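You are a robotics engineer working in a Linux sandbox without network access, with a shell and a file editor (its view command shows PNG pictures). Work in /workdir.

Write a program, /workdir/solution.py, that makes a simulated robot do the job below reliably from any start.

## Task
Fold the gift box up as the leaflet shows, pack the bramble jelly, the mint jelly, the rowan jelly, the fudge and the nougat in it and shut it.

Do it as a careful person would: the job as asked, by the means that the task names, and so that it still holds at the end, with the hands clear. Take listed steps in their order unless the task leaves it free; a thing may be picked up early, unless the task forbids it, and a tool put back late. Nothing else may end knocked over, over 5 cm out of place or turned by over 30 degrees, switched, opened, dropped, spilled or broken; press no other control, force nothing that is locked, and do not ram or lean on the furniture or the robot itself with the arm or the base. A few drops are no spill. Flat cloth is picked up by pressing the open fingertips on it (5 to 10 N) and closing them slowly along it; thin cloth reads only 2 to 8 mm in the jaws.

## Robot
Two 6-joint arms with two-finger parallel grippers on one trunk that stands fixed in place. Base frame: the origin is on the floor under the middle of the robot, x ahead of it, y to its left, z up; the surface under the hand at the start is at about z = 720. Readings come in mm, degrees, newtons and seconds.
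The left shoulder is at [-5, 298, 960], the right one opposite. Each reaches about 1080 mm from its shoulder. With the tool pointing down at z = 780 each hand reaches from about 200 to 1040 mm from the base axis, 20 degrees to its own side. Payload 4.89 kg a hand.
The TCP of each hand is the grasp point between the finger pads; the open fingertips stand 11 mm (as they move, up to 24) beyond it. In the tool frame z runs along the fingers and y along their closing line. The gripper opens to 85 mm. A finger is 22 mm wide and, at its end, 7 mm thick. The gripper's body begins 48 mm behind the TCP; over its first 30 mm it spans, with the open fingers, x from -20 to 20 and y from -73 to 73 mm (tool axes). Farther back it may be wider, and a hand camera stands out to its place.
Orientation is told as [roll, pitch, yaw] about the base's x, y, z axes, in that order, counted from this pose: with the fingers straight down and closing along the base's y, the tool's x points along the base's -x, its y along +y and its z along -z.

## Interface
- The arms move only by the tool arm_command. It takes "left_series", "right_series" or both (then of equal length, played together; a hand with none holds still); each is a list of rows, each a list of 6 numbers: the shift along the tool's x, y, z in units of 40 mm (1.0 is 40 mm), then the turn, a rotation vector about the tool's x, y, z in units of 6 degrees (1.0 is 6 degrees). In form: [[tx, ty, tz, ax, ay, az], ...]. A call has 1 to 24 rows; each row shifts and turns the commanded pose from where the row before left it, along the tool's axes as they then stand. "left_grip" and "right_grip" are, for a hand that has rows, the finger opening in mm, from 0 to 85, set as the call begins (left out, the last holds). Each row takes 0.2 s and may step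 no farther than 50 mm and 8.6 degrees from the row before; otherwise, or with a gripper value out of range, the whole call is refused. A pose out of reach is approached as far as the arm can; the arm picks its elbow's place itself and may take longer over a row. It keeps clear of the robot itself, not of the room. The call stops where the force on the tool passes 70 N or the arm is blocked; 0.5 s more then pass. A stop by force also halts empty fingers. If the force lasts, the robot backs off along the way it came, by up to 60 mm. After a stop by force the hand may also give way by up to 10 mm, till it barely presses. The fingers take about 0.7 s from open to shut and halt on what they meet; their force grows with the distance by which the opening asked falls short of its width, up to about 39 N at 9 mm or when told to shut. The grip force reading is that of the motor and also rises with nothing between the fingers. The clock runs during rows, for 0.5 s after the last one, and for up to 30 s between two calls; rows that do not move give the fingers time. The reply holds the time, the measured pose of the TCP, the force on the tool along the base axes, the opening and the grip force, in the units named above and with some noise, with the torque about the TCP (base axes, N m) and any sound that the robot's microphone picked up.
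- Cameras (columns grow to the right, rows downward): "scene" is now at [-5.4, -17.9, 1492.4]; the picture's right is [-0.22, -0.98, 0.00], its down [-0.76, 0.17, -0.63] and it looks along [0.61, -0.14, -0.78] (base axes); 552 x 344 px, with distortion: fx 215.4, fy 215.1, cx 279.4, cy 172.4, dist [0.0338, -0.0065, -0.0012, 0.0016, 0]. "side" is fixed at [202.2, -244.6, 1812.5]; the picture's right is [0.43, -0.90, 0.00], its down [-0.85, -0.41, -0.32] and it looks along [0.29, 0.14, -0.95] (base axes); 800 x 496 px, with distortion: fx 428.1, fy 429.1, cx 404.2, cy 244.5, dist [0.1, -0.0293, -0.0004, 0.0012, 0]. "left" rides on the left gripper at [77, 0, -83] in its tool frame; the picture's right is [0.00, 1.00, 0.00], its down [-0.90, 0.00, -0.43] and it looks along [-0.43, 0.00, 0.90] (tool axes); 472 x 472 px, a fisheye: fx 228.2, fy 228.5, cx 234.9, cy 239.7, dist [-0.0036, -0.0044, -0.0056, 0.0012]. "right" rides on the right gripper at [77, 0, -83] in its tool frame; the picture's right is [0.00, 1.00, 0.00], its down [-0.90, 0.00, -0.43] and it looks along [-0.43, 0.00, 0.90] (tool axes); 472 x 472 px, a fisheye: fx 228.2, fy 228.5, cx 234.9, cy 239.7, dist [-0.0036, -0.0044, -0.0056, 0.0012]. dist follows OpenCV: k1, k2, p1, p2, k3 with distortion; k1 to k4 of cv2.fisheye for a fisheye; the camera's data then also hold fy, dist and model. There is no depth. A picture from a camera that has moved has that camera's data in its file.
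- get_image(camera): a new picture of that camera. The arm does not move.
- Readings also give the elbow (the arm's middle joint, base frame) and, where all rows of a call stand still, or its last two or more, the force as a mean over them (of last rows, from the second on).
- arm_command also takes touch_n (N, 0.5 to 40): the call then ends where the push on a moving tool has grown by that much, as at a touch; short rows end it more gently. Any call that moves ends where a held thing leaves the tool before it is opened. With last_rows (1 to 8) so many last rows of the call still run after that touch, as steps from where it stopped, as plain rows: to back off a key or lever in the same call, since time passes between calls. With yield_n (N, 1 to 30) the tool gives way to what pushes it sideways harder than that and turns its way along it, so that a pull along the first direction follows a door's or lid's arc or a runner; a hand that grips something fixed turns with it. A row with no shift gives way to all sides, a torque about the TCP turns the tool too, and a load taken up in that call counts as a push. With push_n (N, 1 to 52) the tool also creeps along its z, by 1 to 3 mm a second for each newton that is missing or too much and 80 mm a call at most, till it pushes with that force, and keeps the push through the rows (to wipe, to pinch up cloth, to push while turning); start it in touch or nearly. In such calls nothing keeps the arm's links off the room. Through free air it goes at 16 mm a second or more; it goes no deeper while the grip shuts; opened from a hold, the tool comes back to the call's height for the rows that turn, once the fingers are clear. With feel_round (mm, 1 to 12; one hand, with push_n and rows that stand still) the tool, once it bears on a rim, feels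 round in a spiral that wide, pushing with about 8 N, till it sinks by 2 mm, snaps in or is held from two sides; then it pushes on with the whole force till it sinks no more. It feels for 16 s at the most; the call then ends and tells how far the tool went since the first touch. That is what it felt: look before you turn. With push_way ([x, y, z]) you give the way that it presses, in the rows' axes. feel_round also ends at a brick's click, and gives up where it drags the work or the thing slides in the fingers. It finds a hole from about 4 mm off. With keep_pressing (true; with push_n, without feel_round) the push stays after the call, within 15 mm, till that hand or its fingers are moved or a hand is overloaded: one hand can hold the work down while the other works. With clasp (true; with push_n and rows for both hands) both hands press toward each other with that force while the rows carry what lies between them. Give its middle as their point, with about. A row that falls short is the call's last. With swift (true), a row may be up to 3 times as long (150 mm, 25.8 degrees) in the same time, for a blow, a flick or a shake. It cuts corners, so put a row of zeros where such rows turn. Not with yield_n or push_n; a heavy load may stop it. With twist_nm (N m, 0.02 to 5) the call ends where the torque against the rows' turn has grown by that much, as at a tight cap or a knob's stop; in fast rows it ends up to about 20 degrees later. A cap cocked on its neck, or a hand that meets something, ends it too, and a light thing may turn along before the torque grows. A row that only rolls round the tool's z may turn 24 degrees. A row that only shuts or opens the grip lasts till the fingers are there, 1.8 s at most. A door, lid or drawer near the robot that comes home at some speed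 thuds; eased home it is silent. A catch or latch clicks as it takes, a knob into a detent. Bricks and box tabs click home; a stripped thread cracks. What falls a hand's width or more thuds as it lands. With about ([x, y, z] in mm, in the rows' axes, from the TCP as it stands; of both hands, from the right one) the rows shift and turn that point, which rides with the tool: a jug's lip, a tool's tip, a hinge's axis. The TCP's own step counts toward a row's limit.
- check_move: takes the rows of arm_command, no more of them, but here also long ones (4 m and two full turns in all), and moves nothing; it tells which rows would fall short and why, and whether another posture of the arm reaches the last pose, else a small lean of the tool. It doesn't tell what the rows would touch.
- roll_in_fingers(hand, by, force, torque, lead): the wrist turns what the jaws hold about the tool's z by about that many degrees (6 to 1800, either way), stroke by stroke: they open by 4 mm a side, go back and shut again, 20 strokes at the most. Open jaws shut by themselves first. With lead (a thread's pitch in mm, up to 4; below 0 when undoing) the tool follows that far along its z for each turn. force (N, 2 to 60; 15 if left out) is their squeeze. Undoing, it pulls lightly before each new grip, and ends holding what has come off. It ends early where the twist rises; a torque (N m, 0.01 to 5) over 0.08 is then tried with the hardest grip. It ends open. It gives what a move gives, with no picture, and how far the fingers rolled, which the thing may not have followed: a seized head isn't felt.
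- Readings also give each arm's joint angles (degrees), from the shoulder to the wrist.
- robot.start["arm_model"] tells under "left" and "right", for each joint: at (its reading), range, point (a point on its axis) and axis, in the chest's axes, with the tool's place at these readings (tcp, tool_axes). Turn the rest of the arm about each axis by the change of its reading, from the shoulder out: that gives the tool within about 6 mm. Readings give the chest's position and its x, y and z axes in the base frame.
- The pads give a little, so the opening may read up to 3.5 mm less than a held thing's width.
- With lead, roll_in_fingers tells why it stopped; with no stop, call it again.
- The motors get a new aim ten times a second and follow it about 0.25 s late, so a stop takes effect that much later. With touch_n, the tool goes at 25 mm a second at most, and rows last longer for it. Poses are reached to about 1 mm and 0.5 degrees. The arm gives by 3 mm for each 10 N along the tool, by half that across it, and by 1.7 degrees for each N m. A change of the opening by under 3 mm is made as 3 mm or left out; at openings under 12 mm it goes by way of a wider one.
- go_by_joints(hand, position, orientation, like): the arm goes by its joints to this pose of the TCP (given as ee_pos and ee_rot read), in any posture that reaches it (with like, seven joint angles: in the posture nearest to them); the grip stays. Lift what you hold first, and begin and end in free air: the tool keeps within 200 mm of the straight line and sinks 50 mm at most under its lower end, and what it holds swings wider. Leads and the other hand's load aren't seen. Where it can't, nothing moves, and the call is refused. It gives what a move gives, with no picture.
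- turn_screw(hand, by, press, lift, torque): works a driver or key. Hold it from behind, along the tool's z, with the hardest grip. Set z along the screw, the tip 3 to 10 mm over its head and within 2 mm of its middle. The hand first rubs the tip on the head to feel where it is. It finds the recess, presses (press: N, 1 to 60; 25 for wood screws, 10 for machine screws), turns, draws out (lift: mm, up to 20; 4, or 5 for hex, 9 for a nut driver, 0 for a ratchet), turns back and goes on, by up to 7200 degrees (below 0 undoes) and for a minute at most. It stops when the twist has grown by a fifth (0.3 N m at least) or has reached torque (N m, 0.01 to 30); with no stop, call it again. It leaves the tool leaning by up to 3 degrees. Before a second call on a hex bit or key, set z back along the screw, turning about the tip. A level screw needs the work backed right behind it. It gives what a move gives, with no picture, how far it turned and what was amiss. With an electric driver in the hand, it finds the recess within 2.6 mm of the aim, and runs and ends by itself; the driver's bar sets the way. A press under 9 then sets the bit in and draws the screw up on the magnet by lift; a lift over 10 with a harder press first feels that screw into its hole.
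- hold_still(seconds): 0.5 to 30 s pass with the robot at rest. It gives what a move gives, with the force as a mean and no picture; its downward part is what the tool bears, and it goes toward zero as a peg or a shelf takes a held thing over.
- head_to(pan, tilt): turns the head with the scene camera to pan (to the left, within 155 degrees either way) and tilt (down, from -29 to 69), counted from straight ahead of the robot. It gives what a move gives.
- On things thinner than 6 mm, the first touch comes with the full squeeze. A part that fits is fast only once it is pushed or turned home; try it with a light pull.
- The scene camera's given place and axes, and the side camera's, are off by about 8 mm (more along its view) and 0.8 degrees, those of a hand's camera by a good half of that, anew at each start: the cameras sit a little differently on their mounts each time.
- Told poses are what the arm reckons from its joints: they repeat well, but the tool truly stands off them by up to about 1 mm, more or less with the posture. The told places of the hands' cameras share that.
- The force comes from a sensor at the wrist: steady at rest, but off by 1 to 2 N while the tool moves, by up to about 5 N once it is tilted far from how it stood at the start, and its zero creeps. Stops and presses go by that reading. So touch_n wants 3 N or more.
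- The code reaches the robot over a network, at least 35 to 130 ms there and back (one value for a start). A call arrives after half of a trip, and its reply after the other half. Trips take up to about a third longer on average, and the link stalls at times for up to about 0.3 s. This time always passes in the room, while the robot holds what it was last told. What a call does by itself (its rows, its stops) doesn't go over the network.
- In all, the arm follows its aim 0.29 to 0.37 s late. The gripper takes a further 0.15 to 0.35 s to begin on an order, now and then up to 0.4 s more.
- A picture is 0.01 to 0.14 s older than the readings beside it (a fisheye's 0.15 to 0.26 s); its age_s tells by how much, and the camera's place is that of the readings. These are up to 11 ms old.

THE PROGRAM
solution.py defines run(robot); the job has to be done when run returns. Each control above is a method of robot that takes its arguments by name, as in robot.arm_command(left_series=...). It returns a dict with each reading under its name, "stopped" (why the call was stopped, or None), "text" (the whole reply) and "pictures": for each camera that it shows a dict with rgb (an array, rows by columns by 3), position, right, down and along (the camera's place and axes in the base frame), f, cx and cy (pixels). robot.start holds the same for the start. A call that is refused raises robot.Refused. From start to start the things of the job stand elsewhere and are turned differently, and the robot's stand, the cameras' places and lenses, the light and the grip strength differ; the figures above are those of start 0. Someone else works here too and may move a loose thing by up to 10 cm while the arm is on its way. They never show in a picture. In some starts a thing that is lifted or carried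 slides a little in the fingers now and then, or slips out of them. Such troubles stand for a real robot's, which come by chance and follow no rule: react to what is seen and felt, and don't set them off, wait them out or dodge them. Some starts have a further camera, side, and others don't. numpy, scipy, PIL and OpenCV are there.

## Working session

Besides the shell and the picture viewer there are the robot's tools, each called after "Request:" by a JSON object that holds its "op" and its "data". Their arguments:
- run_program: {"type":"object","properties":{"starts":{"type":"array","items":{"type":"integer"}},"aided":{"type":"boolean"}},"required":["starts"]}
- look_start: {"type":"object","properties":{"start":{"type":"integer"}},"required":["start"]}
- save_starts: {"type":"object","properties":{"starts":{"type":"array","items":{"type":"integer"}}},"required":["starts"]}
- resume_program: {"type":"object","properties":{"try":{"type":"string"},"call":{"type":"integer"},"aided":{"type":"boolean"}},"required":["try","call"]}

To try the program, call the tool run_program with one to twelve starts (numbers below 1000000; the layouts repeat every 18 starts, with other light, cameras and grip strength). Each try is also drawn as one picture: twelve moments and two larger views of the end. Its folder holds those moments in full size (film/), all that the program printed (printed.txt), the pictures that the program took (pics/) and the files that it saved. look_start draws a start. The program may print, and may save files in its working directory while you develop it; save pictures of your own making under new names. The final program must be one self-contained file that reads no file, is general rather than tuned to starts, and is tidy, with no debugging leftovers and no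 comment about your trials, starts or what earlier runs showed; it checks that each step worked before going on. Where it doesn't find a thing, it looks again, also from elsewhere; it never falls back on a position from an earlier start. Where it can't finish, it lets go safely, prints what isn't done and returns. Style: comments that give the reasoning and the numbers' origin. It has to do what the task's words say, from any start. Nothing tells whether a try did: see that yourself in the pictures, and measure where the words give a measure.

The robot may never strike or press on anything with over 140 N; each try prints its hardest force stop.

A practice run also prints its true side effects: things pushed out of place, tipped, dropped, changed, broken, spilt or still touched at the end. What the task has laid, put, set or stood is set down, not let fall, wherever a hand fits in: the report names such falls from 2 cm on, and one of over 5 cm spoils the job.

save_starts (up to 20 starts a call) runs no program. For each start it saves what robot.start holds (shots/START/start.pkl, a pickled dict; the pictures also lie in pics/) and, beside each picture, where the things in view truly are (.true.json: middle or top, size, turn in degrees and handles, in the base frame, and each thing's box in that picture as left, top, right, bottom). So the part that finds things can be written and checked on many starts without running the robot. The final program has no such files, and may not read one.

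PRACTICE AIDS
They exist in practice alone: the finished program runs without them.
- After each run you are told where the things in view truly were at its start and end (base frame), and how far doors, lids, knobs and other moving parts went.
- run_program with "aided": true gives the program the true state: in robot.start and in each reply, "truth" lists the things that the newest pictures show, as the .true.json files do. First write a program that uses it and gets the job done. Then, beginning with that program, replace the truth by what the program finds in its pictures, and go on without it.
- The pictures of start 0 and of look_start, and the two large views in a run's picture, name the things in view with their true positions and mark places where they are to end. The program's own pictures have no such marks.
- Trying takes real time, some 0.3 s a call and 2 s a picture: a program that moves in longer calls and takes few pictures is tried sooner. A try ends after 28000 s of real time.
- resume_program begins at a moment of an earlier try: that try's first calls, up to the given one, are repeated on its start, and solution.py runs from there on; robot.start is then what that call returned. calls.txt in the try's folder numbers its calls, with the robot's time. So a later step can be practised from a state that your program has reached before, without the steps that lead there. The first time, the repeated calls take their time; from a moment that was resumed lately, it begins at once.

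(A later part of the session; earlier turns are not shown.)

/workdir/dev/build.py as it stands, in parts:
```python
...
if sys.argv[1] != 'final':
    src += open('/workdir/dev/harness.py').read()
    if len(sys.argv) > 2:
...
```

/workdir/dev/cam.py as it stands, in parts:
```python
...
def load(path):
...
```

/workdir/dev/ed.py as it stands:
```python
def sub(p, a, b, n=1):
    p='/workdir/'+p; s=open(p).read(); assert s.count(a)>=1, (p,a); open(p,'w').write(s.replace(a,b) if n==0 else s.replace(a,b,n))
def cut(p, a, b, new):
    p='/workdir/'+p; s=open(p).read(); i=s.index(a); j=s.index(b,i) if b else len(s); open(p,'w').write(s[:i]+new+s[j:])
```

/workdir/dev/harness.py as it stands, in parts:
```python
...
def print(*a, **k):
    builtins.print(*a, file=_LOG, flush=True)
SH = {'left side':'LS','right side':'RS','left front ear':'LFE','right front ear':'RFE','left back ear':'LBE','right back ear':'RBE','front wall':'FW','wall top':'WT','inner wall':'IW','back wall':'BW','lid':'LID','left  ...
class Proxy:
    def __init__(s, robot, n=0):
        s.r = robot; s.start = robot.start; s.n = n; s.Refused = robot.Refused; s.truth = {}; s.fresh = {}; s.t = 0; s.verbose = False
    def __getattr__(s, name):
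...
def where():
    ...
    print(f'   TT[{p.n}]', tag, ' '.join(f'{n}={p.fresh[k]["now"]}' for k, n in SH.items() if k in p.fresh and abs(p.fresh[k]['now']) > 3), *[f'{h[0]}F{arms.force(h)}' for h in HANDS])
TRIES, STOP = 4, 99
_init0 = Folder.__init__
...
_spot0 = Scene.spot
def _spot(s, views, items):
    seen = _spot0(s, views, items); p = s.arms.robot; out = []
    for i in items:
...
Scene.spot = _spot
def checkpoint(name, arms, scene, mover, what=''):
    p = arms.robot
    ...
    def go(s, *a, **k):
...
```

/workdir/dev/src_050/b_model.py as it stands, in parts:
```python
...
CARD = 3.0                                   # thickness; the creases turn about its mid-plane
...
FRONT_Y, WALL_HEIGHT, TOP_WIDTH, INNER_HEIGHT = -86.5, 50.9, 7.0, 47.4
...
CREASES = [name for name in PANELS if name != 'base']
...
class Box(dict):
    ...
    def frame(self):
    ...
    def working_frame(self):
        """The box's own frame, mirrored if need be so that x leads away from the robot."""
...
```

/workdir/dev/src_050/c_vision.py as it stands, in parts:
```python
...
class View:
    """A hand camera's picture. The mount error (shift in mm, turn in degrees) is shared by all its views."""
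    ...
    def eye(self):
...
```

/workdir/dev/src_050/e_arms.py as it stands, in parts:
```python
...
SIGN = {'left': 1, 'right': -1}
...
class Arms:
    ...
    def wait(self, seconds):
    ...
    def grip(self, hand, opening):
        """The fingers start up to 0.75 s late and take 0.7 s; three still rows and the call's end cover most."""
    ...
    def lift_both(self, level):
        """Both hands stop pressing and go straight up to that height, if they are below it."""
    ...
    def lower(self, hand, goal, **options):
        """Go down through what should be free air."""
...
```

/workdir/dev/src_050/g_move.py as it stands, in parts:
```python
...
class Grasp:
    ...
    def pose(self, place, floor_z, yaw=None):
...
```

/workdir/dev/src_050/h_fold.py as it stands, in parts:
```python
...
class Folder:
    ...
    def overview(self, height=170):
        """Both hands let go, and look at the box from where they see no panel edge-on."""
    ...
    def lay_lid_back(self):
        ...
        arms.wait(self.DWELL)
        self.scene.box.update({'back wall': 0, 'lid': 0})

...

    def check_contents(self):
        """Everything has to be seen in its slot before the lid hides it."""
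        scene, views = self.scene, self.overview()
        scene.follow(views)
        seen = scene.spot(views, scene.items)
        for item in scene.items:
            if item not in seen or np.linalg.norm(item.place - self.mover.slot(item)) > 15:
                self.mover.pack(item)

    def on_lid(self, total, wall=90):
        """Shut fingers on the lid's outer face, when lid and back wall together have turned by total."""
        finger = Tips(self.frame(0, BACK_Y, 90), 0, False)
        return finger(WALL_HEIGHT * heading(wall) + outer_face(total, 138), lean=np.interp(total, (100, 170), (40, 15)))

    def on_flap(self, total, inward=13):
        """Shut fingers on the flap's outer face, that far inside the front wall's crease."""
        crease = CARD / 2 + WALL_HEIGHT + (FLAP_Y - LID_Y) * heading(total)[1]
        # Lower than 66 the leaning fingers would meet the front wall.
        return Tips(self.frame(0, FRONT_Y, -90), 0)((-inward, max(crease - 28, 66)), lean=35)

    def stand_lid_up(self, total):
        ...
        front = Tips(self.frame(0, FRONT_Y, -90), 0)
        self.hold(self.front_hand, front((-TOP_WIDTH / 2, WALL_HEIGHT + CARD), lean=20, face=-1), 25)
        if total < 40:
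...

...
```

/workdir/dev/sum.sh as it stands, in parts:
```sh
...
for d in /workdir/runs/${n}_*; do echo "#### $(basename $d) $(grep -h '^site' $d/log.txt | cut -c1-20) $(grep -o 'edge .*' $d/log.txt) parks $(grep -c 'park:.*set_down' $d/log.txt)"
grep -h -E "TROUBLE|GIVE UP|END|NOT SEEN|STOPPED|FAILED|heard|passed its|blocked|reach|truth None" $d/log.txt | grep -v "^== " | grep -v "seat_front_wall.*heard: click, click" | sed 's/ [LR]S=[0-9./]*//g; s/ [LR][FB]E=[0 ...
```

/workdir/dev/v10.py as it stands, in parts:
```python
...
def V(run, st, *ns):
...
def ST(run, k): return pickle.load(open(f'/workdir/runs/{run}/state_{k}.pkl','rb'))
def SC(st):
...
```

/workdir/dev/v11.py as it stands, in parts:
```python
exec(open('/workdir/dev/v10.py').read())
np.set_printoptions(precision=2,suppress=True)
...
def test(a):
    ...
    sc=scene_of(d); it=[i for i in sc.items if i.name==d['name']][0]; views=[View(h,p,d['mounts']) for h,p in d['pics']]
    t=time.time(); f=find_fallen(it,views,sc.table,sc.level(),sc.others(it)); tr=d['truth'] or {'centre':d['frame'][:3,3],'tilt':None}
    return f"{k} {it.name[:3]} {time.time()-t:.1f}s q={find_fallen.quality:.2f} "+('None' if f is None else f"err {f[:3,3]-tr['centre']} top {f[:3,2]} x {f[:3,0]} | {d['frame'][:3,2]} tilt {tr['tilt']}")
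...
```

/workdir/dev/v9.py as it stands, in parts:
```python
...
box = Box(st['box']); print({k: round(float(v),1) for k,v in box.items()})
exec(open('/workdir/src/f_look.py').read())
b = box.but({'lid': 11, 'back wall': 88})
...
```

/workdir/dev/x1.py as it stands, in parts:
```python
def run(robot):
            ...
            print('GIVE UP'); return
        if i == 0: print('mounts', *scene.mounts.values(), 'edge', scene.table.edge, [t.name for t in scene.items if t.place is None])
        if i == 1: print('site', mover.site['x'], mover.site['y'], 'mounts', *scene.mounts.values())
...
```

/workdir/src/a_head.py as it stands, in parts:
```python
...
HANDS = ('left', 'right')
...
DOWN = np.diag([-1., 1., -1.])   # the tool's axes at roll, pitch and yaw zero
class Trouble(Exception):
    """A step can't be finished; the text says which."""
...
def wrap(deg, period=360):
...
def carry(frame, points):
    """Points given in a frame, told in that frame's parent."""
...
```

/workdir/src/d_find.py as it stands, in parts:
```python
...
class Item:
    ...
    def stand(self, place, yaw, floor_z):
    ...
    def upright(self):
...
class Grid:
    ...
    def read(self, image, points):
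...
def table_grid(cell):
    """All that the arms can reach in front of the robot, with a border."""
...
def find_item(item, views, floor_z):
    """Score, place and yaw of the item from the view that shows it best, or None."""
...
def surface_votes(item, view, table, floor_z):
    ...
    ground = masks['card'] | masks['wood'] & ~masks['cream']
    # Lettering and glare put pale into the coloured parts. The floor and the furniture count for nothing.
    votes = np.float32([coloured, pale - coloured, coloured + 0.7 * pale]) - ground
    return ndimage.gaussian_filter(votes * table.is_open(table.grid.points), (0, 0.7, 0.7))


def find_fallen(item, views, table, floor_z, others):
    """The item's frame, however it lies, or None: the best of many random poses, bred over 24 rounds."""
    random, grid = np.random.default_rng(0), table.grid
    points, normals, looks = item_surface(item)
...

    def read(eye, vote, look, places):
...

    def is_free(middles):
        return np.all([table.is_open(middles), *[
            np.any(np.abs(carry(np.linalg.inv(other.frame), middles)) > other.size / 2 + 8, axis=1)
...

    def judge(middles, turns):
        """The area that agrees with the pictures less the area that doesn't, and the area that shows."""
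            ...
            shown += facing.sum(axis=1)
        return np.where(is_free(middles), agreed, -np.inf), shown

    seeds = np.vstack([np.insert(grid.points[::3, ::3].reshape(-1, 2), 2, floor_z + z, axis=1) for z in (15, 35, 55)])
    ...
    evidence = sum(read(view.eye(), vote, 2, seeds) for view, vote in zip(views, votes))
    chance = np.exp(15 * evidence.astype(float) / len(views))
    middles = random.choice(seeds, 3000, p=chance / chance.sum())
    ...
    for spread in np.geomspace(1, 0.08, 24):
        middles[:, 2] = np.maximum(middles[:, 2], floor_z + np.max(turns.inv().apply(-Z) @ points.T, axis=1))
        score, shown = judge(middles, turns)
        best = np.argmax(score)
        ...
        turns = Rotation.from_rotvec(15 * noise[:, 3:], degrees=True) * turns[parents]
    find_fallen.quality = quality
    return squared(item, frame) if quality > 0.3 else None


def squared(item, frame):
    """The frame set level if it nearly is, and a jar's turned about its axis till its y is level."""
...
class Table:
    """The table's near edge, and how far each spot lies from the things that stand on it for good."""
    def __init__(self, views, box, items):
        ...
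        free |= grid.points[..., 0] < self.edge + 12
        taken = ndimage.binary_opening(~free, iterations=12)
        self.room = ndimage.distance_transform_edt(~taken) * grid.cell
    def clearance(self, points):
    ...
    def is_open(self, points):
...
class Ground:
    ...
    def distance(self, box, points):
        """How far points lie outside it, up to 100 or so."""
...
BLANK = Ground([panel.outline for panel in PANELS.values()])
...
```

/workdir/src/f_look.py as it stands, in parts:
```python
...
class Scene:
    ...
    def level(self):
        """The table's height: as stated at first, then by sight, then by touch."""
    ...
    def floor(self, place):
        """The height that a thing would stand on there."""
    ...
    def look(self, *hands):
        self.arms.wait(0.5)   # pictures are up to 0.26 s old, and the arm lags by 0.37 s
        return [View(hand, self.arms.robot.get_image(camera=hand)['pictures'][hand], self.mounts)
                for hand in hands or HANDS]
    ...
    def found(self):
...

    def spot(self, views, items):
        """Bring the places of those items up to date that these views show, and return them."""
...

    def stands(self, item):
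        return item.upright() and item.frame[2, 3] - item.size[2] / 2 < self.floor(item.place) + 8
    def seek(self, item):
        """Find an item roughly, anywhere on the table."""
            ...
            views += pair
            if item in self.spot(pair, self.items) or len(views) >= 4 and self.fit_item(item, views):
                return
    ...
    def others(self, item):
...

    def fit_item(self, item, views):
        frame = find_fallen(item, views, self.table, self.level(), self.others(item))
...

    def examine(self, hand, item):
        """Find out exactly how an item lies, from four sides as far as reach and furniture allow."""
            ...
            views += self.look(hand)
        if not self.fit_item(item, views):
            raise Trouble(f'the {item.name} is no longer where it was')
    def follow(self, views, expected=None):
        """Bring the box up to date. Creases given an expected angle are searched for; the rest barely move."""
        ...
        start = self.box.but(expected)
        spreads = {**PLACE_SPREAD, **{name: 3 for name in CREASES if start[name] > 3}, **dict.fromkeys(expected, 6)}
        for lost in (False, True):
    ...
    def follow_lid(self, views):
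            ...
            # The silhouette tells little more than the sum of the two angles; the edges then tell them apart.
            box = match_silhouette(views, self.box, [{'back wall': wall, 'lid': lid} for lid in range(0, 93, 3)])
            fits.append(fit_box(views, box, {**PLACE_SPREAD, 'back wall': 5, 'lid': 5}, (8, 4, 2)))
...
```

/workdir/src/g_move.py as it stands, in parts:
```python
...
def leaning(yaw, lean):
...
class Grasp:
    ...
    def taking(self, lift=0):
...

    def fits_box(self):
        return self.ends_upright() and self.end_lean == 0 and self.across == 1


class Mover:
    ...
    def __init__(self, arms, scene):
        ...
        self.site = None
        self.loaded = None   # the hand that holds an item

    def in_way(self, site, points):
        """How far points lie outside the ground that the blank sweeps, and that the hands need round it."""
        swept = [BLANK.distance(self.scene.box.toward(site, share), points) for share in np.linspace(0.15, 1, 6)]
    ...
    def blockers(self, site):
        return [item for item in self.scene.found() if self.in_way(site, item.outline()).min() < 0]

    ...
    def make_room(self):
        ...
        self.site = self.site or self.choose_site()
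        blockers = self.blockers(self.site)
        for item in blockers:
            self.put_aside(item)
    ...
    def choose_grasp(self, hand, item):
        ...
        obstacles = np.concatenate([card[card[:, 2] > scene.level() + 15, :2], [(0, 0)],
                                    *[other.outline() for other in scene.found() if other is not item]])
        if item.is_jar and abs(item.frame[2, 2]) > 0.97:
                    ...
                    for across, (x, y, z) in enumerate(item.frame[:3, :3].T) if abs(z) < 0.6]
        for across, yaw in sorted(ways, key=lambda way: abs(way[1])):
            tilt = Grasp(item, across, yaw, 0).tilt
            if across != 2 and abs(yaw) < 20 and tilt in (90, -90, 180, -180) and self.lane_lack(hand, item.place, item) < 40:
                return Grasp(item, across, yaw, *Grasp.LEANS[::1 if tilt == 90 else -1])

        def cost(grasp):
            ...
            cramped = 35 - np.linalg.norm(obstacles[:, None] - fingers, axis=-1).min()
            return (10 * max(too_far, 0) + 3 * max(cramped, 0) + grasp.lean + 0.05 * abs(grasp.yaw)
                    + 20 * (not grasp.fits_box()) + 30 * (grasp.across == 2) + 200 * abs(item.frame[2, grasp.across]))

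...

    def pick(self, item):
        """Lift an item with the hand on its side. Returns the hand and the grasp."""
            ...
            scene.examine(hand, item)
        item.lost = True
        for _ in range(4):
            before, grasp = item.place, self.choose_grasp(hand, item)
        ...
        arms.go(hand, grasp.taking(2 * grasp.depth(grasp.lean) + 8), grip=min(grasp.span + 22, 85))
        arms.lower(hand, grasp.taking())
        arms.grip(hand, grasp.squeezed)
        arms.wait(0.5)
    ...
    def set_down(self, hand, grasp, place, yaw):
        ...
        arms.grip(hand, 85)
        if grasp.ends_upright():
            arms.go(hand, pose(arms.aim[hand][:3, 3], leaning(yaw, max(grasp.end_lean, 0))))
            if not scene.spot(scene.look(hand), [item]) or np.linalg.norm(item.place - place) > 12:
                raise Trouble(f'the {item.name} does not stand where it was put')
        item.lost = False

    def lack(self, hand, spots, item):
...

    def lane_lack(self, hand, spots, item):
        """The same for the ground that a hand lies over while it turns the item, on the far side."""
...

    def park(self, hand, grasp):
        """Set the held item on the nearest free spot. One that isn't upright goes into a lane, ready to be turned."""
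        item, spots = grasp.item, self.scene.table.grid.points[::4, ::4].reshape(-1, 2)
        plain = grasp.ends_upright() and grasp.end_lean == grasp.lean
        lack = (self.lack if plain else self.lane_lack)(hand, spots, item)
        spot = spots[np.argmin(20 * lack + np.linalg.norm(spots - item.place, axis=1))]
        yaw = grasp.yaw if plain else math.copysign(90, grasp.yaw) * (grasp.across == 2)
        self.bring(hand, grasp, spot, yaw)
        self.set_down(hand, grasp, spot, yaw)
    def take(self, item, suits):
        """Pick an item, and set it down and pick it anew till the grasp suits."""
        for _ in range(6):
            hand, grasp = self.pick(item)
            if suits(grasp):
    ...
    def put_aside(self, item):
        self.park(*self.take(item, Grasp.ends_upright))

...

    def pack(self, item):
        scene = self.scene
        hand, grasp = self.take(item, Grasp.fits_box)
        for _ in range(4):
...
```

```bash
cd /workdir && cat > /tmp/e.py <<'E'
exec(open('/workdir/dev/ed.py').read())
sub('src/d_find.py',"""    # Lettering and glare put pale into the coloured parts. The floor and the furniture count for nothing.
    votes = np.float32([coloured, pale - coloured, coloured + 0.7 * pale]) - ground
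    return ndimage.gaussian_filter(votes * table.is_open(table.grid.points), (0, 0.7, 0.7))
""","""    # Lettering and glare put pale into the coloured parts.
    votes = np.float32([coloured, pale - coloured, coloured + 0.7 * pale]) - ground
    # The floor counts for nothing, and neither does what the furniture may hide.
    cells = table.grid.points
    clear = [table.clearance(cells + (view.eye()[:2] - cells) * share) > 0 for share in (0.15, 0.3, 0.45)]
    return ndimage.gaussian_filter(votes * np.all([table.is_open(cells), *clear], axis=0), (0, 0.7, 0.7))
""")
sub('src/d_find.py',"~free, iterations=12)","~free, iterations=12, border_value=1)")
sub('src/d_find.py',"        return np.where(is_free(middles), agreed, -np.inf), shown\n","        return np.where(is_free(middles), agreed - doubt(middles) * shown, -np.inf), shown\n")
sub('src/d_find.py',"    def judge(middles","    def doubt(middles):\n        return np.linalg.norm(middles[:, :2] - item.place, axis=1) / 2000\n\n    def judge(middles")
sub('src/d_find.py',"np.exp(15 * evidence.astype(float) / len(views))","np.exp(15 * (evidence / len(views) - doubt(seeds)))")
sub('src/d_find.py',"np.all([table.is_open(middles), *[","np.all([table.is_open(middles), middles[:, 2] < floor_z + 80, *[")
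sub('src/f_look.py',"if item in self.spot(pair, self.items) or len(views) >= 4 and self.fit_item(item, views):","if item in self.spot(pair, self.items) or item.lost and len(views) >= 4 and self.fit_item(item, views):")
sub('src/g_move.py',"            self.loaded = None\n            raise Trouble(f'the {grasp.item.name} is not","            self.loaded, grasp.item.frame[:2, 3] = None, self.arms.pose(hand)[:2, 3]\n            raise Trouble(f'the {grasp.item.name} is not")
E
python3 /tmp/e.py; OMP_NUM_THREADS=1 python3 dev/v11.py 051 | cut -c1-70; python3 /tmp/t.py
```

```text
0 min 1.6s q=0.66 err [-2.49  0.28 -1.13] top [-1.  0.  0.] x [-0. -0.
1 min 1.5s q=0.44 err [-2.26 -0.16  0.31] top [-0. -0. -1.] x [-0.79  
2 min 1.6s q=0.50 err [-0.92 -0.34 -2.35] top [ 1.   -0.01  0.  ] x [-
3 row 1.6s q=0.63 err [-0.11 -0.07 -2.71] top [ 1.   -0.01  0.  ] x [-
4 row 1.5s q=0.62 err [-2.16 -0.97  0.25] top [ 0.  0. -1.] x [-0.93 -
5 row 1.7s q=0.75 err [-2.7  -0.95 -1.13] top [-1.    0.01  0.  ] x [ 
6 fud 2.2s q=0.65 err [-0.73  0.69  0.09] top [ 1.   -0.02  0.  ] x [-
7 fud 2.2s q=0.74 err [-0.39  0.53  0.27] top [ 0.  0. -1.] x [1.   0.
8 fud 2.2s q=0.45 err [-0.39 -0.12  0.05] top [-1.    0.01 -0.  ] x [-
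9 fud 2.1s q=0.57 err [-0.88  0.92 -0.32] top [-1.    0.02  0.  ] x [ 
10 fud 2.1s q=0.76 err [-1.69 -0.99  0.94] top [ 0. -0. -1.] x [ 0.01 
11 fud 2.2s q=0.72 err [-0.47  0.81  0.1 ] top [ 1.  0. -0.] x [-0.  1
12 nou 2.1s q=0.68 err [ 0.38  0.21 -0.1 ] top [ 1.   -0.01 -0.  ] x [
13 nou 2.0s q=0.72 err [0.39 0.72 0.13] top [-0.  0. -1.] x [-1. -0.  
14 nou 2.1s q=0.54 err [-1.46  0.35  0.77] top [-1. -0. -0.] x [-0. -0
15 nou 2.1s q=0.60 err [-1.08 -0.11 -0.27] top [-1.    0.01 -0.  ] x [
16 nou 2.0s q=0.74 err [-0.48  0.18 -0.16] top [-0. -0. -1.] x [-0.  1
17 nou 2.1s q=0.70 err [-0.32  0.72 -0.21] top [ 1.  0. -0.] x [ 0. -1
True 0.6956917629759137 [749.73 -41.02 748.81] [ 0.  0. -1.]
True 0.8125522986249806 [749.49 -41.16 747.85] [-0. -0. -1.]
True 0.7713636444906777 [749.47 -41.41 748.42] [-0.  0. -1.]
bramble jelly True 0.41731743909709984 [ 1.75 -1.81  3.64] [-0.  0.  1.]
mint jelly True 0.8285308739424762 [0.1  0.33 1.26] [-0.  0. -1.]
rowan jelly True 0.5832351478734044 [ 0.17 -1.62  0.58] [-0. -0.  1.]
fudge True 0.4213680918225448 [448.71 199.72  64.11] [ 0.92  0.22 -0.34]
nougat True 0.5236476356194101 [155.22 198.64  56.27] [0.55 0.83 0.11]
```

```bash
cd /workdir && cat > /tmp/e.py <<'E'
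exec(open('/workdir/dev/ed.py').read())
sub('src/d_find.py','''def find_fallen(item, views, table, floor_z, others):
    """The item's frame, however it lies, or None: the best of many random poses, bred over 24 rounds."""
    random, grid = np.random.default_rng(0), table.grid''','''def find_fallen(item, views, table, box, others):
    """Score (up to 1) and frame of an item however it lies: the best of random poses, bred over 24 rounds."""
    random, grid, floor_z = np.random.default_rng(0), table.grid, box['z']''')
sub('src/d_find.py',"middles[:, 2] < floor_z + 80, ","")
sub('src/d_find.py',"        middles[:, 2] = np.maximum(middles[:, 2], floor_z + np.max(turns.inv().apply(-Z) @ points.T, axis=1))\n","""        # It lies on the table, or else on the box and its contents.
        resting = floor_z + np.max(turns.inv().apply(-Z) @ points.T, axis=1)
        middles[:, 2] = np.clip(middles[:, 2], resting, resting + 2 + 55 * (BLANK.distance(box, middles) < 1))
""")
sub('src/d_find.py',"""    find_fallen.quality = quality
    return squared(item, frame) if quality > 0.3 else None""","    return quality, squared(item, frame)")
cut('src/f_look.py','    def fit_item(','    def examine','''    def fit_item(self, item, views, least):
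        score, frame = find_fallen(item, views, self.table, self.box, self.others(item))
        if score > least:
            item.frame = frame
        return score > least

''')
sub('src/f_look.py',"len(views) >= 4 and self.fit_item(item, views)","len(views) >= 4 and self.fit_item(item, views, 0.15)")
sub('src/f_look.py',"if not self.fit_item(item, views):","if not self.fit_item(item, views, 0.25):")
sub('dev/v11.py',"f=find_fallen(it,views,sc.table,sc.level(),sc.others(it))","q,f=find_fallen(it,views,sc.table,sc.box,sc.others(it))")
sub('dev/v11.py',"find_fallen.quality","q")
E
python3 /tmp/e.py; OMP_NUM_THREADS=1 python3 dev/v11.py 051 | cut -c1-60 | paste - -
cat > /tmp/t.py <<'E'
__name__='x'
exec(open('/workdir/dev/v11.py').read())
st=ST('050_start2',9); sc=SC(st)
sc.table=Table.__new__(Table); sc.table.grid=table_grid(2); sc.table.edge=st['edge']; sc.table.room=cv2.resize(st['room'].astype(float),sc.table.grid.points.shape[1::-1])
for i,d in zip(sc.items,st['items']): i.stand(d['place'],d['yaw'],720)
vs=V('050_start2',st,536,537,540,541,544,545,548,549)
for n in (4,8):
  for it in sc.items:
    p=it.frame[:3,3]; q,f=find_fallen(it,vs[:n],sc.table,sc.box,sc.others(it)); print(it.name, p, round(q,2), f[:3,3]-p, f[:3,2])
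E
python3 /tmp/t.py
```

```text
0 min 1.6s q=0.66 err [-1.69 -0.07 -0.97] top [-1.   -0.02  	1 min 1.4s q=0.44 err [-2.44 -0.21  1.22] top [-0. -0. -1.] 
2 min 1.4s q=0.50 err [-1.15 -0.02 -1.94] top [ 1.    0.02 -	3 row 1.7s q=0.61 err [-1.33  0.37 -0.89] top [ 1.   -0.03  
4 row 1.5s q=0.62 err [-1.49 -0.86  0.26] top [-0. -0. -1.] 	5 row 1.4s q=0.74 err [-2.52 -1.05 -1.31] top [-1.    0.01 -
6 fud 2.0s q=0.64 err [-0.81  0.45 -0.12] top [ 1.  0. -0.] 	7 fud 1.9s q=0.75 err [-0.39 -0.61  0.03] top [-0.  0. -1.] 
8 fud 1.9s q=0.45 err [-1.73 -0.8  -0.06] top [-1. -0.  0.] 	9 fud 1.9s q=0.57 err [-1.03  0.77 -0.21] top [-1.    0.02  
10 fud 1.9s q=0.75 err [-1.8  -0.89  1.02] top [-0.  0. -1.]	11 fud 2.0s q=0.71 err [-0.97  0.5  -0.22] top [ 1.    0.01 
12 nou 1.9s q=0.68 err [-0.25 -0.06 -0.1 ] top [ 1.   -0.01 	13 nou 1.9s q=0.72 err [0.37 0.69 0.59] top [ 0.  0. -1.] x 
14 nou 2.0s q=0.55 err [-1.09  0.1  -0.26] top [-1.    0.01 	15 nou 1.9s q=0.61 err [-0.67 -0.2  -0.09] top [-1. -0. -0.]
16 nou 1.9s q=0.75 err [-0.32  0.35 -0.33] top [-0. -0. -1.]	17 nou 2.0s q=0.70 err [-0.71  0.12 -0.03] top [1.   0.01 0.
bramble jelly [654. -16. 741.] 0.42 [ 1.75 -1.81  3.64] [-0.  0.  1.]
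mint jelly [ 836. -293.  741.] 0.7 [-86.27 251.98   7.81] [ 0.  0. -1.]
rowan jelly [ 701. -349.  741.] 0.58 [ 1.62 -2.11 -1.2 ] [0. 0. 1.]
fudge [646. 420. 732.] 0.36 [0.92 2.56 0.43] [0. 0. 1.]
nougat [955. 436. 732.] 0.5 [ 3.17 -1.48  3.11] [-0. -0.  1.]
bramble jelly [654. -16. 741.] 0.42 [ 1.43 -0.73  4.43] [ 0. -0.  1.]
mint jelly [ 836. -293.  741.] 0.64 [-86.38 251.42   7.03] [ 0.  0. -1.]
rowan jelly [ 701. -349.  741.] 0.57 [ 1.95 -3.2  -1.14] [ 0. -0.  1.]
fudge [646. 420. 732.] 0.38 [0.03 2.67 1.33] [0. 0. 1.]
nougat [955. 436. 732.] 0.48 [ 5.3  -0.57  2.31] [0. 0. 1.]
```

```bash
cd /workdir && for s in 4 9 14 6; do grep -E "wings_and_flap|lay_lid|back_wall" runs/050_start$s/log.txt | sed 's/ [LR]S=[0-9./]*//g; s/ [LR][FB]E=[0-9./]*//g' | cut -c1-170; echo; done | head -50; sed -n '/== 14/,$p' runs/050_start9/log.txt | cut -c1-200
```

```text
[322] t=561 back_wall:1363>prepare:1117 0.73 box 745.5 -96.2 719.6 1.3 (err 1.5 0.8 0.3)
[327] t=566 back_wall:1364>find_lid:1355 0.74 box 745.7 -96.2 719.6 1.3 (err 1.7 0.8 0.3)
[335] t=578 back_wall:1365>hold:1133 0.66 box 746.2 -96.3 719.6 1.4 (err 2.2 0.7 0.4)
[348] t=609 back_wall:1371>follow_lid:805 0.54 box 746.1 -97.4 719.6 1.2 (err 2.1 2.6 0.2) BW=29
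[356] t=634 wings_and_flap:1392>prepare:1117 0.68 box 745.0 -98.5 719.6 1.1 (err 2.0 0.5 0.1)
[364] t=648 wings_and_flap:1393>pin:1140>hold:1133 0.52 box 745.3 -97.7 719.6 1.1 (err 2.3 1.3 0.1)
   [375] wings_and_flap:1398>fold_panel:1192 stopped in row 6 (left hand): the held thing left the tool
[381] t=688 wings_and_flap:1398>fold_panel:1194 0.44 box 743.2 -98.5 719.6 -0.7 (err 3.2 1.5 0.3)
   [391] wings_and_flap:1398>fold_panel:1192 stopped in row 7 (left hand): the held thing left the tool
[397] t=728 wings_and_flap:1398>fold_panel:1194 0.73 box 742.6 -98.8 719.6 0.2 (err 2.6 1.2 0.2)
   [407] wings_and_flap:1400>fold_panel:1192 stopped in row 9 (left hand): the held thing left the tool
[413] t=768 wings_and_flap:1400>fold_panel:1194 0.71 box 743.3 -99.8 719.6 0.3 (err 3.3 1.2 0.3) FL=81/79
[418] t=776 wings_and_flap:1401>verify:1124 0.66 box 741.2 -102.0 719.6 0.1 (err 1.2 -0.0 0.1) FL=74/79
TROUBLE fold up the lid's wings and flap : the right wing does not stay folded ['wings_and_flap:1401', 'verify:1127']
[427] t=783 wings_and_flap:1392>prepare:1117 0.66 box 741.5 -101.9 719.6 0.1 (err 1.5 0.1 0.1) FL=74/79
[436] t=797 wings_and_flap:1393>pin:1140>hold:1133 0.54 box 742.5 -101.2 719.6 0.4 (err 2.5 -0.2 0.4) BW=0/3 FL=78/79
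[441] t=802 wings_and_flap:1401>verify:1124 0.65 box 741.2 -102.2 719.6 0.2 (err 2.2 -0.2 0.2) RW=83/90 FL=73/79
TROUBLE fold up the lid's wings and flap : the right wing does not stay folded ['wings_and_flap:1401', 'verify:1127']
[450] t=810 wings_and_flap:1392>prepare:1117 0.68 box 740.9 -102.2 719.6 0.2 (err 1.9 -0.2 0.2) RW=83/90 FL=73/79
[457] t=822 wings_and_flap:1393>pin:1140>hold:1133 0.46 box 742.4 -102.5 719.6 0.5 (err 3.4 -1.5 0.5) BW=0/4 RW=83/90 FL=77/79
   [463] wings_and_flap:1398>fold_panel:1192 stopped in row 9 (left hand): the held thing left the tool
[469] t=850 wings_and_flap:1398>fold_panel:1194 0.64 box 742.5 -100.6 719.6 0.4 (err 3.5 1.4 0.4) BW=0/4 FL=80/79
[474] t=857 wings_and_flap:1401>verify:1124 0.62 box 740.6 -102.5 719.6 0.2 (err 1.6 -0.5 0.2) FL=71/79

[272] t=496 back_wall:1363>prepare:1117 0.74 box 739.7 -94.9 719.3 -0.2 (err -0.3 1.1 -0.2)
[277] t=501 back_wall:1364>find_lid:1355 0.75 box 739.6 -94.8 719.3 -0.3 (err -0.4 1.2 -0.3)
[285] t=513 back_wall:1365>hold:1133 0.71 box 739.4 -94.8 719.3 -0.3 (err -0.6 1.2 -0.3)
[298] t=545 back_wall:1371>follow_lid:805 0.57 box 739.1 -96.5 719.3 -0.4 (err -0.9 1.5 -0.4) BW=29
[306] t=568 wings_and_flap:1392>prepare:1117 0.75 box 739.3 -96.4 719.3 -0.4 (err 0.3 1.6 -0.4)
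[313] t=580 wings_and_flap:1393>pin:1140>hold:1133 0.55 box 738.6 -96.1 719.3 -0.5 (err -0.4 0.9 -0.5)
   [324] wings_and_flap:1398>fold_panel:1192 stopped in row 7 (left hand): the held thing left the tool
[330] t=622 wings_and_flap:1398>fold_panel:1194 0.68 box 737.1 -97.3 719.3 -1.9 (err -0.9 1.7 0.1)
   [340] wings_and_flap:1398>fold_panel:1192 stopped in row 7 (left hand): the held thing left the tool
[346] t=662 wings_and_flap:1398>fold_panel:1194 0.72 box 735.7 -96.5 719.3 -1.0 (err -0.3 2.5 -0.0)
   [356] wings_and_flap:1400>fold_panel:1192 stopped in row 9 (left hand): the held thing left the tool
[362] t=704 wings_and_flap:1400>fold_panel:1194 0.59 box 736.9 -97.7 719.3 -0.8 (err -0.1 2.3 0.2) FL=81/79
[367] t=711 wings_and_flap:1401>verify:1124 0.63 box 736.0 -99.0 719.3 -0.8 (err 0.0 1.0 0.2) FL=78/79

[283] t=523 back_wall:1363>prepare:1117 0.74 box 733.1 -107.2 719.5 0.8 (err -1.9 0.8 -0.2)
[288] t=528 back_wall:1364>find_lid:1355 0.70 box 733.3 -107.2 719.5 0.8 (err -1.7 0.8 -0.2)
[296] t=541 back_wall:1365>hold:1133 0.68 box 732.8 -107.2 719.5 0.7 (err -2.2 0.8 -0.3)
[309] t=572 back_wall:1371>follow_lid:805 0.60 box 733.0 -109.6 719.5 0.6 (err -2.0 1.4 -0.4) BW=28
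[317] t=597 wings_and_flap:1392>prepare:1117 0.68 box 733.1 -108.7 719.5 0.7 (err -0.9 1.3 -0.3)
[324] t=610 wings_and_flap:1393>pin:1140>hold:1133 0.54 box 733.2 -108.5 719.5 0.8 (err -0.8 1.5 -0.2)
   [334] wings_and_flap:1398>fold_panel:1192 stopped in row 8 (left hand): the held thing left the tool
[340] t=650 wings_and_flap:1398>fold_panel:1194 0.56 box 732.7 -108.2 719.5 -0.2 (err -1.3 2.8 -0.2)
   [350] wings_and_flap:1398>fold_panel:1192 stopped in row 7 (left hand): the held thing left the tool
[356] t=691 wings_and_flap:1398>fold_panel:1194 0.66 box 731.4 -108.4 719.5 0.9 (err -1.6 2.6 -0.1)
   [366] wings_and_flap:1400>fold_panel:1192 stopped in row 10 (left hand): the held thing left the tool
[372] t=733 wings_and_flap:1400>fold_panel:1194 0.61 box 732.7 -107.4 719.5 1.1 (err -1.3 4.6 0.1) FL=65/78
== 14 shut the lid: call 513 t=941
[518] t=946 shut_lid:1456>find_lid:1355 0.61 box 736.7 -98.7 719.3 -0.7 (err 0.7 1.3 0.3) FL=78/79
TROUBLE shut the lid : the holding hand found nothing to press on ['shut_lid:1458', 'stand_lid_up:1427', 'hold:1132', 'press:687']
   TT[527]  LS=89.8 RS=89.8 LFE=89.6 RFE=89.6 LBE=87.2 RBE=86.2 FW=89.5 WT=93.9 IW=85.3 lF[0.1 0.5 0.7] rF[1.2 1.8 7. ]
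[534] t=971 shut_lid:1456>find_lid:1354>follow_lid:805 0.69 box 736.8 -110.9 719.3 -0.6 (err 0.8 1.1 -0.6) BW=4 FL=79/79
[542] t=984 shut_lid:1458>stand_lid_up:1427>hold:1133 0.72 box 736.2 -110.2 719.3 -0.7 (err 0.2 1.8 -0.7) BW=4 FL=80
[554] t=1012 shut_lid:1458>stand_lid_up:1436>follow_lid:805 0.63 box 736.0 -110.8 719.3 -0.7 (err 0.0 1.2 -0.7) BW=90 LID=10/9 FL=78/79
   [562] shut_lid:1462 stopped in row 2 (left hand): the held thing left the tool
   [563] shut_lid:1462 stopped in row 3 (left hand): the held thing left the tool
   [567] shut_lid:1464 stopped in row 12 (left hand): the held thing left the tool
[576] t=1058 shut_lid:1469>follow_lid:805 0.64 box 736.9 -111.7 719.3 -0.5 (err -0.1 0.3 -0.5) BW=87 LID=91/92
   TT[580] END LS=89.8 LFE=89.6 RBE=89.4 FW=89.5 WT=94.2 IW=84.9 BW=87.5 LW=90.2 FL=87.3 lF[0.3 0.6 0.3] rF[0.3 0.2 0.2]
```

```bash
cd /workdir && cat > /tmp/e.py <<'E'
exec(open('/workdir/dev/ed.py').read())
cut('src/f_look.py','    def spot(self','    def stands(','''    def spot(self, views, items, slack=0):
        """Return those of the items that these views show upright, and note moves of over slack."""
        seen = []
        for item in items:
            match = find_item(item, views, self.level() + CARD / 2)
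            if match:
                _, place, yaw = match
                if item.frame is None or np.linalg.norm(place - item.place) >= slack:
                    item.stand(place, yaw, self.floor(place))
                seen.append(item)
        return seen

''')
sub('src/f_look.py',"if item in self.spot(pair, self.items) or","if item in self.spot(pair, self.items, 8) or")
sub('src/f_look.py',"""        if not self.fit_item(item, views, 0.25):
            raise Trouble(f'the {item.name} is no longer where it was')
""","""        self.spot(views, self.others(item), 4)
        if not self.fit_item(item, views, 0.25):
            raise Trouble(f'the {item.name} is no longer where it was')
        item.lost = False
""")
sub('src/f_look.py',"for name in CREASES if start[name] > 3}","for name in CREASES if start[name]}")
sub('src/g_move.py',"        self.loaded = None   # the hand that holds an item\n","""        self.loaded = None   # the hand that holds an item
        self.lane = None     # the spot last chosen for turning an item over
        self.blocked = []    # grasps for which the fingers found no room
""")
sub('src/g_move.py',"return [item for item in self.scene.found() if self.in_way(site, item.outline()).min() < 0]","return [item for item in self.scene.found() if self.in_way(site, item.outline()).min() < 0 or not item.upright()]")
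sub('src/g_move.py',"        blockers = self.blockers(self.site)\n","""        for item in self.scene.items:
            if item.lost:
                self.locate(item)
        blockers = self.blockers(self.site)
""")
sub('src/g_move.py',"""        for across, yaw in sorted(ways, key=lambda way: abs(way[1])):
            tilt = Grasp(item, across, yaw, 0).tilt
            if across != 2 and abs(yaw) < 20 and tilt in (90, -90, 180, -180) and self.lane_lack(hand, item.place, item) < 40:
                return Grasp(item, across, yaw, *Grasp.LEANS[::1 if tilt == 90 else -1])
""","""        across, yaw = min(ways, key=lambda way: abs(way[1]))
        tilt = Grasp(item, across, yaw, 0).tilt
        if self.lane is not None and np.linalg.norm(item.place - self.lane) < 30 and across != 2 and abs(tilt) in (90, 180):
            return Grasp(item, across, yaw, *Grasp.LEANS[::1 if tilt == 90 else -1])
""")
sub('src/g_move.py',"*[other.outline() for other in scene.found() if other is not item]])","*[other.outline() for other in scene.others(item)]])")
sub('src/g_move.py',"                   for other in scene.found() if other is not item]]","                   for other in scene.others(item)]]")
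sub('src/g_move.py',"""            return (10 * max(too_far, 0) + 3 * max(cramped, 0) + grasp.lean + 0.05 * abs(grasp.yaw)
""","""            failures = sum(old.item is item and abs(wrap(old.yaw - grasp.yaw, 180)) < 25 for old in self.blocked)
            return (10 * max(too_far, 0) + 3 * max(cramped, 0) + grasp.lean + 0.05 * abs(grasp.yaw) + 100 * failures
""")
cut('src/g_move.py','    def pick(self, item):','        item.lost = True\n','''    def locate(self, item):
        """Find the item if need be. Returns the hand on its side, with the other one out of the way."""
        scene = self.scene
        self.arms.lift_both(scene.level() + 105)
        if item.lost or item.frame is None:
            scene.seek(item)
        hand, idle = HANDS if item.place[1] > 0 else HANDS[::-1]
        self.travel(idle, pose((scene.table.edge + 150, 400 * SIGN[idle], scene.level() + 280), DOWN), grip=85)
        if item.lost:
            scene.examine(hand, item)
        return hand

    def pick(self, item):
        """Lift an item. Returns the hand and the grasp."""
        arms, scene, hand = self.arms, self.scene, self.locate(item)
''')
sub('src/g_move.py',"        arms.lower(hand, grasp.taking())\n","""        arms.go(hand, grasp.taking(), step=10, touch_n=7)
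        if arms.pose(hand)[2, 3] > grasp.taking(8)[2, 3]:
            self.blocked.append(grasp)
            raise Trouble(f'the fingers met something beside the {item.name}')
""")
sub('src/g_move.py',"""        if grasp.ends_upright():
            arms.go(hand, pose(arms.aim[hand][:3, 3], leaning(yaw, max(grasp.end_lean, 0))))
            if not scene.spot(scene.look(hand), [item]) or np.linalg.norm(item.place - place) > 12:
                raise Trouble(f'the {item.name} does not stand where it was put')
        item.lost = False
""","""        if not grasp.is_plain():
            scene.examine(hand, item)
        elif not scene.spot(scene.look(hand), [item]) or np.linalg.norm(item.place - place) > 12:
            raise Trouble(f'the {item.name} does not stand where it was put')
        item.lost = False
""")
sub('src/g_move.py',"""    def fits_box(self):
        return self.ends_upright() and self.end_lean == 0 and self.across == 1
""","""    def is_plain(self):
        return self.ends_upright() and self.tilt == 0

    def fits_box(self):
        return self.is_plain() and self.lean == 0 and self.across == 1
""")
cut('src/g_move.py','    def lane_lack(','        self.bring(hand, grasp, spot, yaw)','''    def park(self, hand, grasp):
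        """Set the held item on the nearest free spot. A fallen one needs a lane beyond it for the leaning hand."""
        item, spots = grasp.item, self.scene.table.grid.points[::4, ::4].reshape(-1, 2)
        lack = sum(self.lack(hand, spots + (ahead, 0), item) for ahead in (0, 100, 200)[:1 if grasp.is_plain() else 3])
        spot, yaw = spots[np.argmin(20 * lack + np.linalg.norm(spots - item.place, axis=1))], grasp.yaw
        if not grasp.is_plain():
            self.lane, yaw = spot, math.copysign(90, yaw) * (grasp.across == 2)
''')
sub('src/g_move.py',"self.park(*self.take(item, Grasp.ends_upright))","self.park(*self.take(item, Grasp.is_plain))")
sub('src/g_move.py',"for _ in range(6):\n            hand, grasp = self.pick(item)","for _ in range(7):\n            hand, grasp = self.pick(item)")
sub('src/g_move.py',"""    def pack(self, item):
        scene = self.scene
""","""    def in_tray(self, item):
        \"\"\"The item's outline in the working frame.\"\"\"
        return carry(np.linalg.inv(self.scene.box.working_frame()), np.insert(item.outline(), 2, 0, axis=1))[:, :2]

    def is_packed(self, item):
        \"\"\"Standing in the tray, and clear of where the wings, the flap and the back wall will come.\"\"\"
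        outline = self.in_tray(item)
        return not item.lost and self.scene.stands(item) and np.all((outline > (-87, -73)) & (outline < (87, 82)))

    def pack(self, item):
        scene = self.scene
        if item.lost:
            self.locate(item)
        for other in scene.others(item):
            # The item and the fingers that let go of it need this much room round the slot.
            if np.all(np.abs(self.in_tray(other) - item.slot) < ((23, 34) if item.is_jar else (33, 36)), axis=1).any():
                self.put_aside(other)
""")
cut('src/h_fold.py','    def check_contents','    def on_lid','''    def check_contents(self):
        """Everything has to be seen in the tray before the lid hides it."""
        scene, mover = self.scene, self.mover
        for _ in range(4):
            views = self.overview()
            scene.follow(views)
            seen = scene.spot(views, scene.items)
            for item in scene.items:
                item.lost |= item not in seen
            for item in scene.items:
                if item.lost:
                    mover.locate(item)
            missing = [item for item in scene.items if not mover.is_packed(item)]
            if not missing:
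                return
            for item in missing:
                mover.pack(item)
        raise Trouble('things do not stay in their places')

''')
sub('src/h_fold.py',"self.scene.box.update({'back wall': 0, 'lid': 0})","self.scene.box.update({'back wall': 3, 'lid': -1})   # about where they come to rest")
sub('src/h_fold.py',"front((-TOP_WIDTH / 2, WALL_HEIGHT + CARD), lean=20, face=-1)","front((0, WALL_HEIGHT + CARD), lean=20, face=0)")
sub('src/i_run.py',"for _ in range(4):","for _ in range(6):")
sub('dev/harness.py',"TRIES, STOP = 4, 99","TRIES, STOP = 6, 99")
sub('dev/harness.py',"def _spot(s, views, items):\n    seen = _spot0(s, views, items)","def _spot(s, views, items, *a):\n    seen = _spot0(s, views, items, *a)")
sub('dev/harness.py',"def checkpoint(","""_ff0 = find_fallen
def find_fallen(item, views, *a):
    q, f = _ff0(item, views, *a); t = PROXY[0].fresh.get(item.name) or {}
    print(f'   fallen[{PROXY[0].n}] {where()[-30:]} {item.name[:3]} q={q:.2f} at {f[:3,3]} top {f[:3,2]} x {f[:3,0]} | truth', t.get('centre'), t.get('tilt'))
    return q, f
def checkpoint(""")
sub('dev/harness.py',"        s.r = robot;","        PROXY[:] = [s]; s.r = robot;")
sub('dev/harness.py',"class Proxy:","PROXY = []\nclass Proxy:")
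sub('dev/harness.py',"if t.place is None]","if t.frame is None]") if 0 else None
sub('dev/x1.py',"if t.place is None]","if t.frame is None]") if 'if t.place is None]' in open('/workdir/dev/x1.py').read() else None
E
python3 /tmp/e.py; cat dev/x1.py | head -30; cat > /tmp/t.py <<'E'
exec(open('/workdir/dev/v10.py').read())
import os
for run,call in (('050_start4',418),('050_start4',441),('050_start4',474),('050_start9',367),('050_start14',377),('050_start6',0),('050_start15',0),('050_start16',0),('050_start1',0),('050_start2',0)):
    st=ST(run,8)
    L=[l for l in open(f'/workdir/runs/{run}/log.txt') if 'wings_and_flap' in l and 'verify' in l and l[0]=='[']
    call=call or int(L[-1][1:4])
    fs=sorted(glob.glob(f'/workdir/runs/{run}/pics/*.png')); calls=[int(l.split()[0]) for l in open(f'/workdir/runs/{run}/calls.txt') if 'get_image' in l]
    fs=[f for f in fs if not os.path.basename(f).startswith('000')]
    k=calls.index(call); vs=[View(f[:-4].split('_')[-1],cam.load(f[:-4]),st['mounts']) for f in fs[k-1:k+1]]
    out=[]
    for ch in ({},{'back wall':3,'lid':-1}):
        sc=SC(st); sc.box.update(ch); sc.follow(vs,{n:sc.box[n] for n in ('left wing','right wing','flap')})
        out.append(' '.join(f'{sc.box[n]:.0f}' for n in ('left wing','right wing','flap','back wall','lid')))
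    print(run,call,out)
E
python3 /tmp/t.py
```

```text
def run(robot):
    global STATE
    if 'STATE' in globals(): arms, scene, mover, begun, at = restore(robot)
    else:
        arms = Arms(Proxy(robot)); scene = Scene(arms); mover = Mover(arms, scene); begun = set(); at = 0
    arms.begun = begun
    hook(arms, scene, mover)
    for i, (what, how) in enumerate(steps(scene, mover, Folder(arms, scene, mover))):
        if i < at: continue
        if i: checkpoint(i, arms, scene, mover, what)
        for attempt in range(TRIES):
            try:
                how(); break
            except (Trouble, robot.Refused) as e:
                print('TROUBLE', what, ':', e, [f'{f.name}:{f.lineno}' for f in traceback.extract_tb(e.__traceback__)][1:]); TT(arms)
                try: mover.let_go()
                except (Trouble, robot.Refused) as e: print('TROUBLE let go', e)
        else:
            print('GIVE UP'); return
        if i == 0: print('mounts', *scene.mounts.values(), 'edge', scene.table.edge, [t.name for t in scene.items if t.frame is None])
        if i == 1: print('site', mover.site['x'], mover.site['y'], 'mounts', *scene.mounts.values())
        if i >= STOP: break
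    arms.wait(5); TT(arms, 'END')
050_start4 418 ['87 85 74 0 0', '91 89 78 4 -1']
050_start4 441 ['86 84 73 0 0', '91 89 78 4 -0']
050_start4 474 ['86 86 72 0 0', '90 93 78 4 0']
050_start9 367 ['90 88 78 0 0', '90 90 80 2 -2']
050_start14 377 ['89 88 74 0 0', '91 90 77 2 -1']
050_start6 376 ['90 89 78 0 0', '91 91 79 2 -1']
050_start15 389 ['89 87 108 0 0', '92 90 78 3 -1']
050_start16 354 ['86 89 74 0 0', '91 90 79 3 -1']
050_start1 390 ['87 91 78 0 0', '91 92 80 2 -1']
050_start2 412 ['89 86 76 0 0', '91 90 79 3 -1']
```

```bash
cd /workdir && cat dev/x1.py > dev/x5.py && cat >> dev/x5.py <<'E'
# practice only: let items fall on purpose, to test the recovery
DROPS = {'bramble jelly': [(10, -72)], 'mint jelly': [(-35, 20)], 'rowan jelly': [(30, -97)], 'fudge': [(0, 290)], 'nougat': [(20, 30)]}
_bring0 = Mover.bring
def _bring(s, hand, grasp, place, yaw):
    if sys._getframe(1).f_code.co_name == 'pack' and DROPS.get(grasp.item.name):
        at = DROPS[grasp.item.name].pop(0)
        _bring0(s, hand, grasp, carry(s.scene.box.working_frame(), (*at, 0))[:2], (yaw + grasp.yaw) / 2)
        print('   DROP', grasp.item.name, at); s.arms.grip(hand, 85); s.arms.wait(1); s.check_hold(hand, grasp, False)
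    _bring0(s, hand, grasp, place, yaw)
Mover.bring = _bring
E
python3 dev/build.py x5 050_start6 8
```

```text
/workdir/runs/050_start6/state_8.pkl call 376
```

Request:
{"op": "resume_program", "data": {"try": "050_start6", "call": 376, "aided": true}}

```text
start 6: the program ran to its end; ended at 941 s after 163 calls; force stops 0; side effects: none; picture: runs/052_start6/film.png
truly, at the start (base frame, mm): gift box middle [799.0, -60.0, 721.0], turned -8.0 degrees; bramble jelly middle [639.0, -256.0, 741.0], turned 76.0 degrees; gift box inside top [800.0, -58.0, 723.0], turned -8.0 degrees; mint jelly middle [701.0, -352.0, 741.0], turned -115.0 degrees; rowan jelly middle [740.0, -453.0, 741.0], turned -149.0 degrees; fudge middle [775.0, 403.0, 732.0], turned -109.0 degrees; nougat middle [899.0, 429.0, 732.0], turned 29.0 degrees; gift box inner wall middle [774.0, -228.0, 721.0], turned to -0.0 degrees (shut 90.0, open 0.0); gift box wall top middle [779.0, -200.0, 721.0], turned to -0.0 degrees (shut 90.0, open 0.0); gift box left front ear middle [662.0, -153.0, 721.0], turned to -0.0 degrees (shut 90.0, open 0.0); gift box left lid wing middle [721.0, 177.0, 721.0], turned to 0.0 degrees (shut 90.0, open 0.0); gift box front wall middle [783.0, -171.0, 721.0], turned to -0.0 degrees (shut 90.0, open 0.0); gift box lid flap middle [847.0, 258.0, 721.0], turned to 0.0 degrees (shut 90.0, open 0.0); gift box lid middle [832.0, 157.0, 721.0], turned to 0.0 degrees (shut 90.0, open 0.0); gift box left back ear middle [695.0, 68.0, 721.0], turned to 0.0 degrees (shut 90.0, open 0.0); gift box right front ear middle [903.0, -189.0, 721.0], turned to -0.0 degrees (shut 90.0, open 0.0)
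truly, at the end (base frame, mm): gift box middle [740.0, -103.0, 721.0], turned -1.0 degrees; bramble jelly middle [701.0, -534.0, 742.0], turned -90.0 degrees; gift box inside top [740.0, -102.0, 723.0], turned -1.0 degrees; mint jelly middle [825.0, -392.0, 741.0], turned -115.0 degrees; rowan jelly middle [740.0, -453.0, 741.0], turned -149.0 degrees; fudge middle [775.0, 403.0, 732.0], turned -109.0 degrees; nougat middle [899.0, 429.0, 732.0], turned 29.0 degrees; gift box left front ear middle [671.0, -185.0, 747.0], turned to 89.6 degrees (shut 90.0, open 0.0); gift box wall top middle [738.0, -187.0, 772.0], turned to 93.4 degrees (shut 90.0, open 0.0); gift box left lid wing middle [654.0, 121.0, 744.0], turned to 90.8 degrees (shut 90.0, open 0.0); gift box left side middle [644.0, -101.0, 747.0], turned to 89.6 degrees (shut 90.0, open 0.0); gift box front wall middle [738.0, -190.0, 747.0], turned to 89.5 degrees (shut 90.0, open 0.0); gift box inner wall middle [738.0, -183.0, 747.0], turned to 85.8 degrees (shut 90.0, open 0.0); gift box lid flap middle [748.0, 201.0, 746.0], turned to 79.2 degrees (shut 90.0, open 0.0); gift box right front ear middle [806.0, -188.0, 747.0], turned to 89.6 degrees (shut 90.0, open 0.0); gift box left back ear middle [674.0, -18.0, 747.0], turned to 88.8 degrees (shut 90.0, open 0.0)
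truly, parts that move: gift box inner wall turns from 90 (shut) to 0 (open) degrees: -0 at the start, -0 to 108.5 on the way, 85.8 at the end; gift box wall top turns from 90 (shut) to 0 (open) degrees: -0 at the start, -0 to 96.2 on the way, 93.4 at the end; gift box left front ear turns from 90 (shut) to 0 (open) degrees: -0 at the start, -3.3 to 140.2 on the way, 89.6 at the end; gift box left lid wing turns from 90 (shut) to 0 (open) degrees: 0 at the start, 0 to 153 on the way, 90.8 at the end; gift box front wall turns from 90 (shut) to 0 (open) degrees: -0 at the start, -0 to 95.6 on the way, 89.5 at the end; gift box lid flap turns from 90 (shut) to 0 (open) degrees: 0 at the start, 0 to 134.4 on the way, 79.2 at the end; gift box lid turns from 90 (shut) to 0 (open) degrees: 0 at the start, -1 to 14.4 on the way, -1 at the end; gift box left back ear turns from 90 (shut) to 0 (open) degrees: 0 at the start, -3.2 to 150.4 on the way, 88.8 at the end
```

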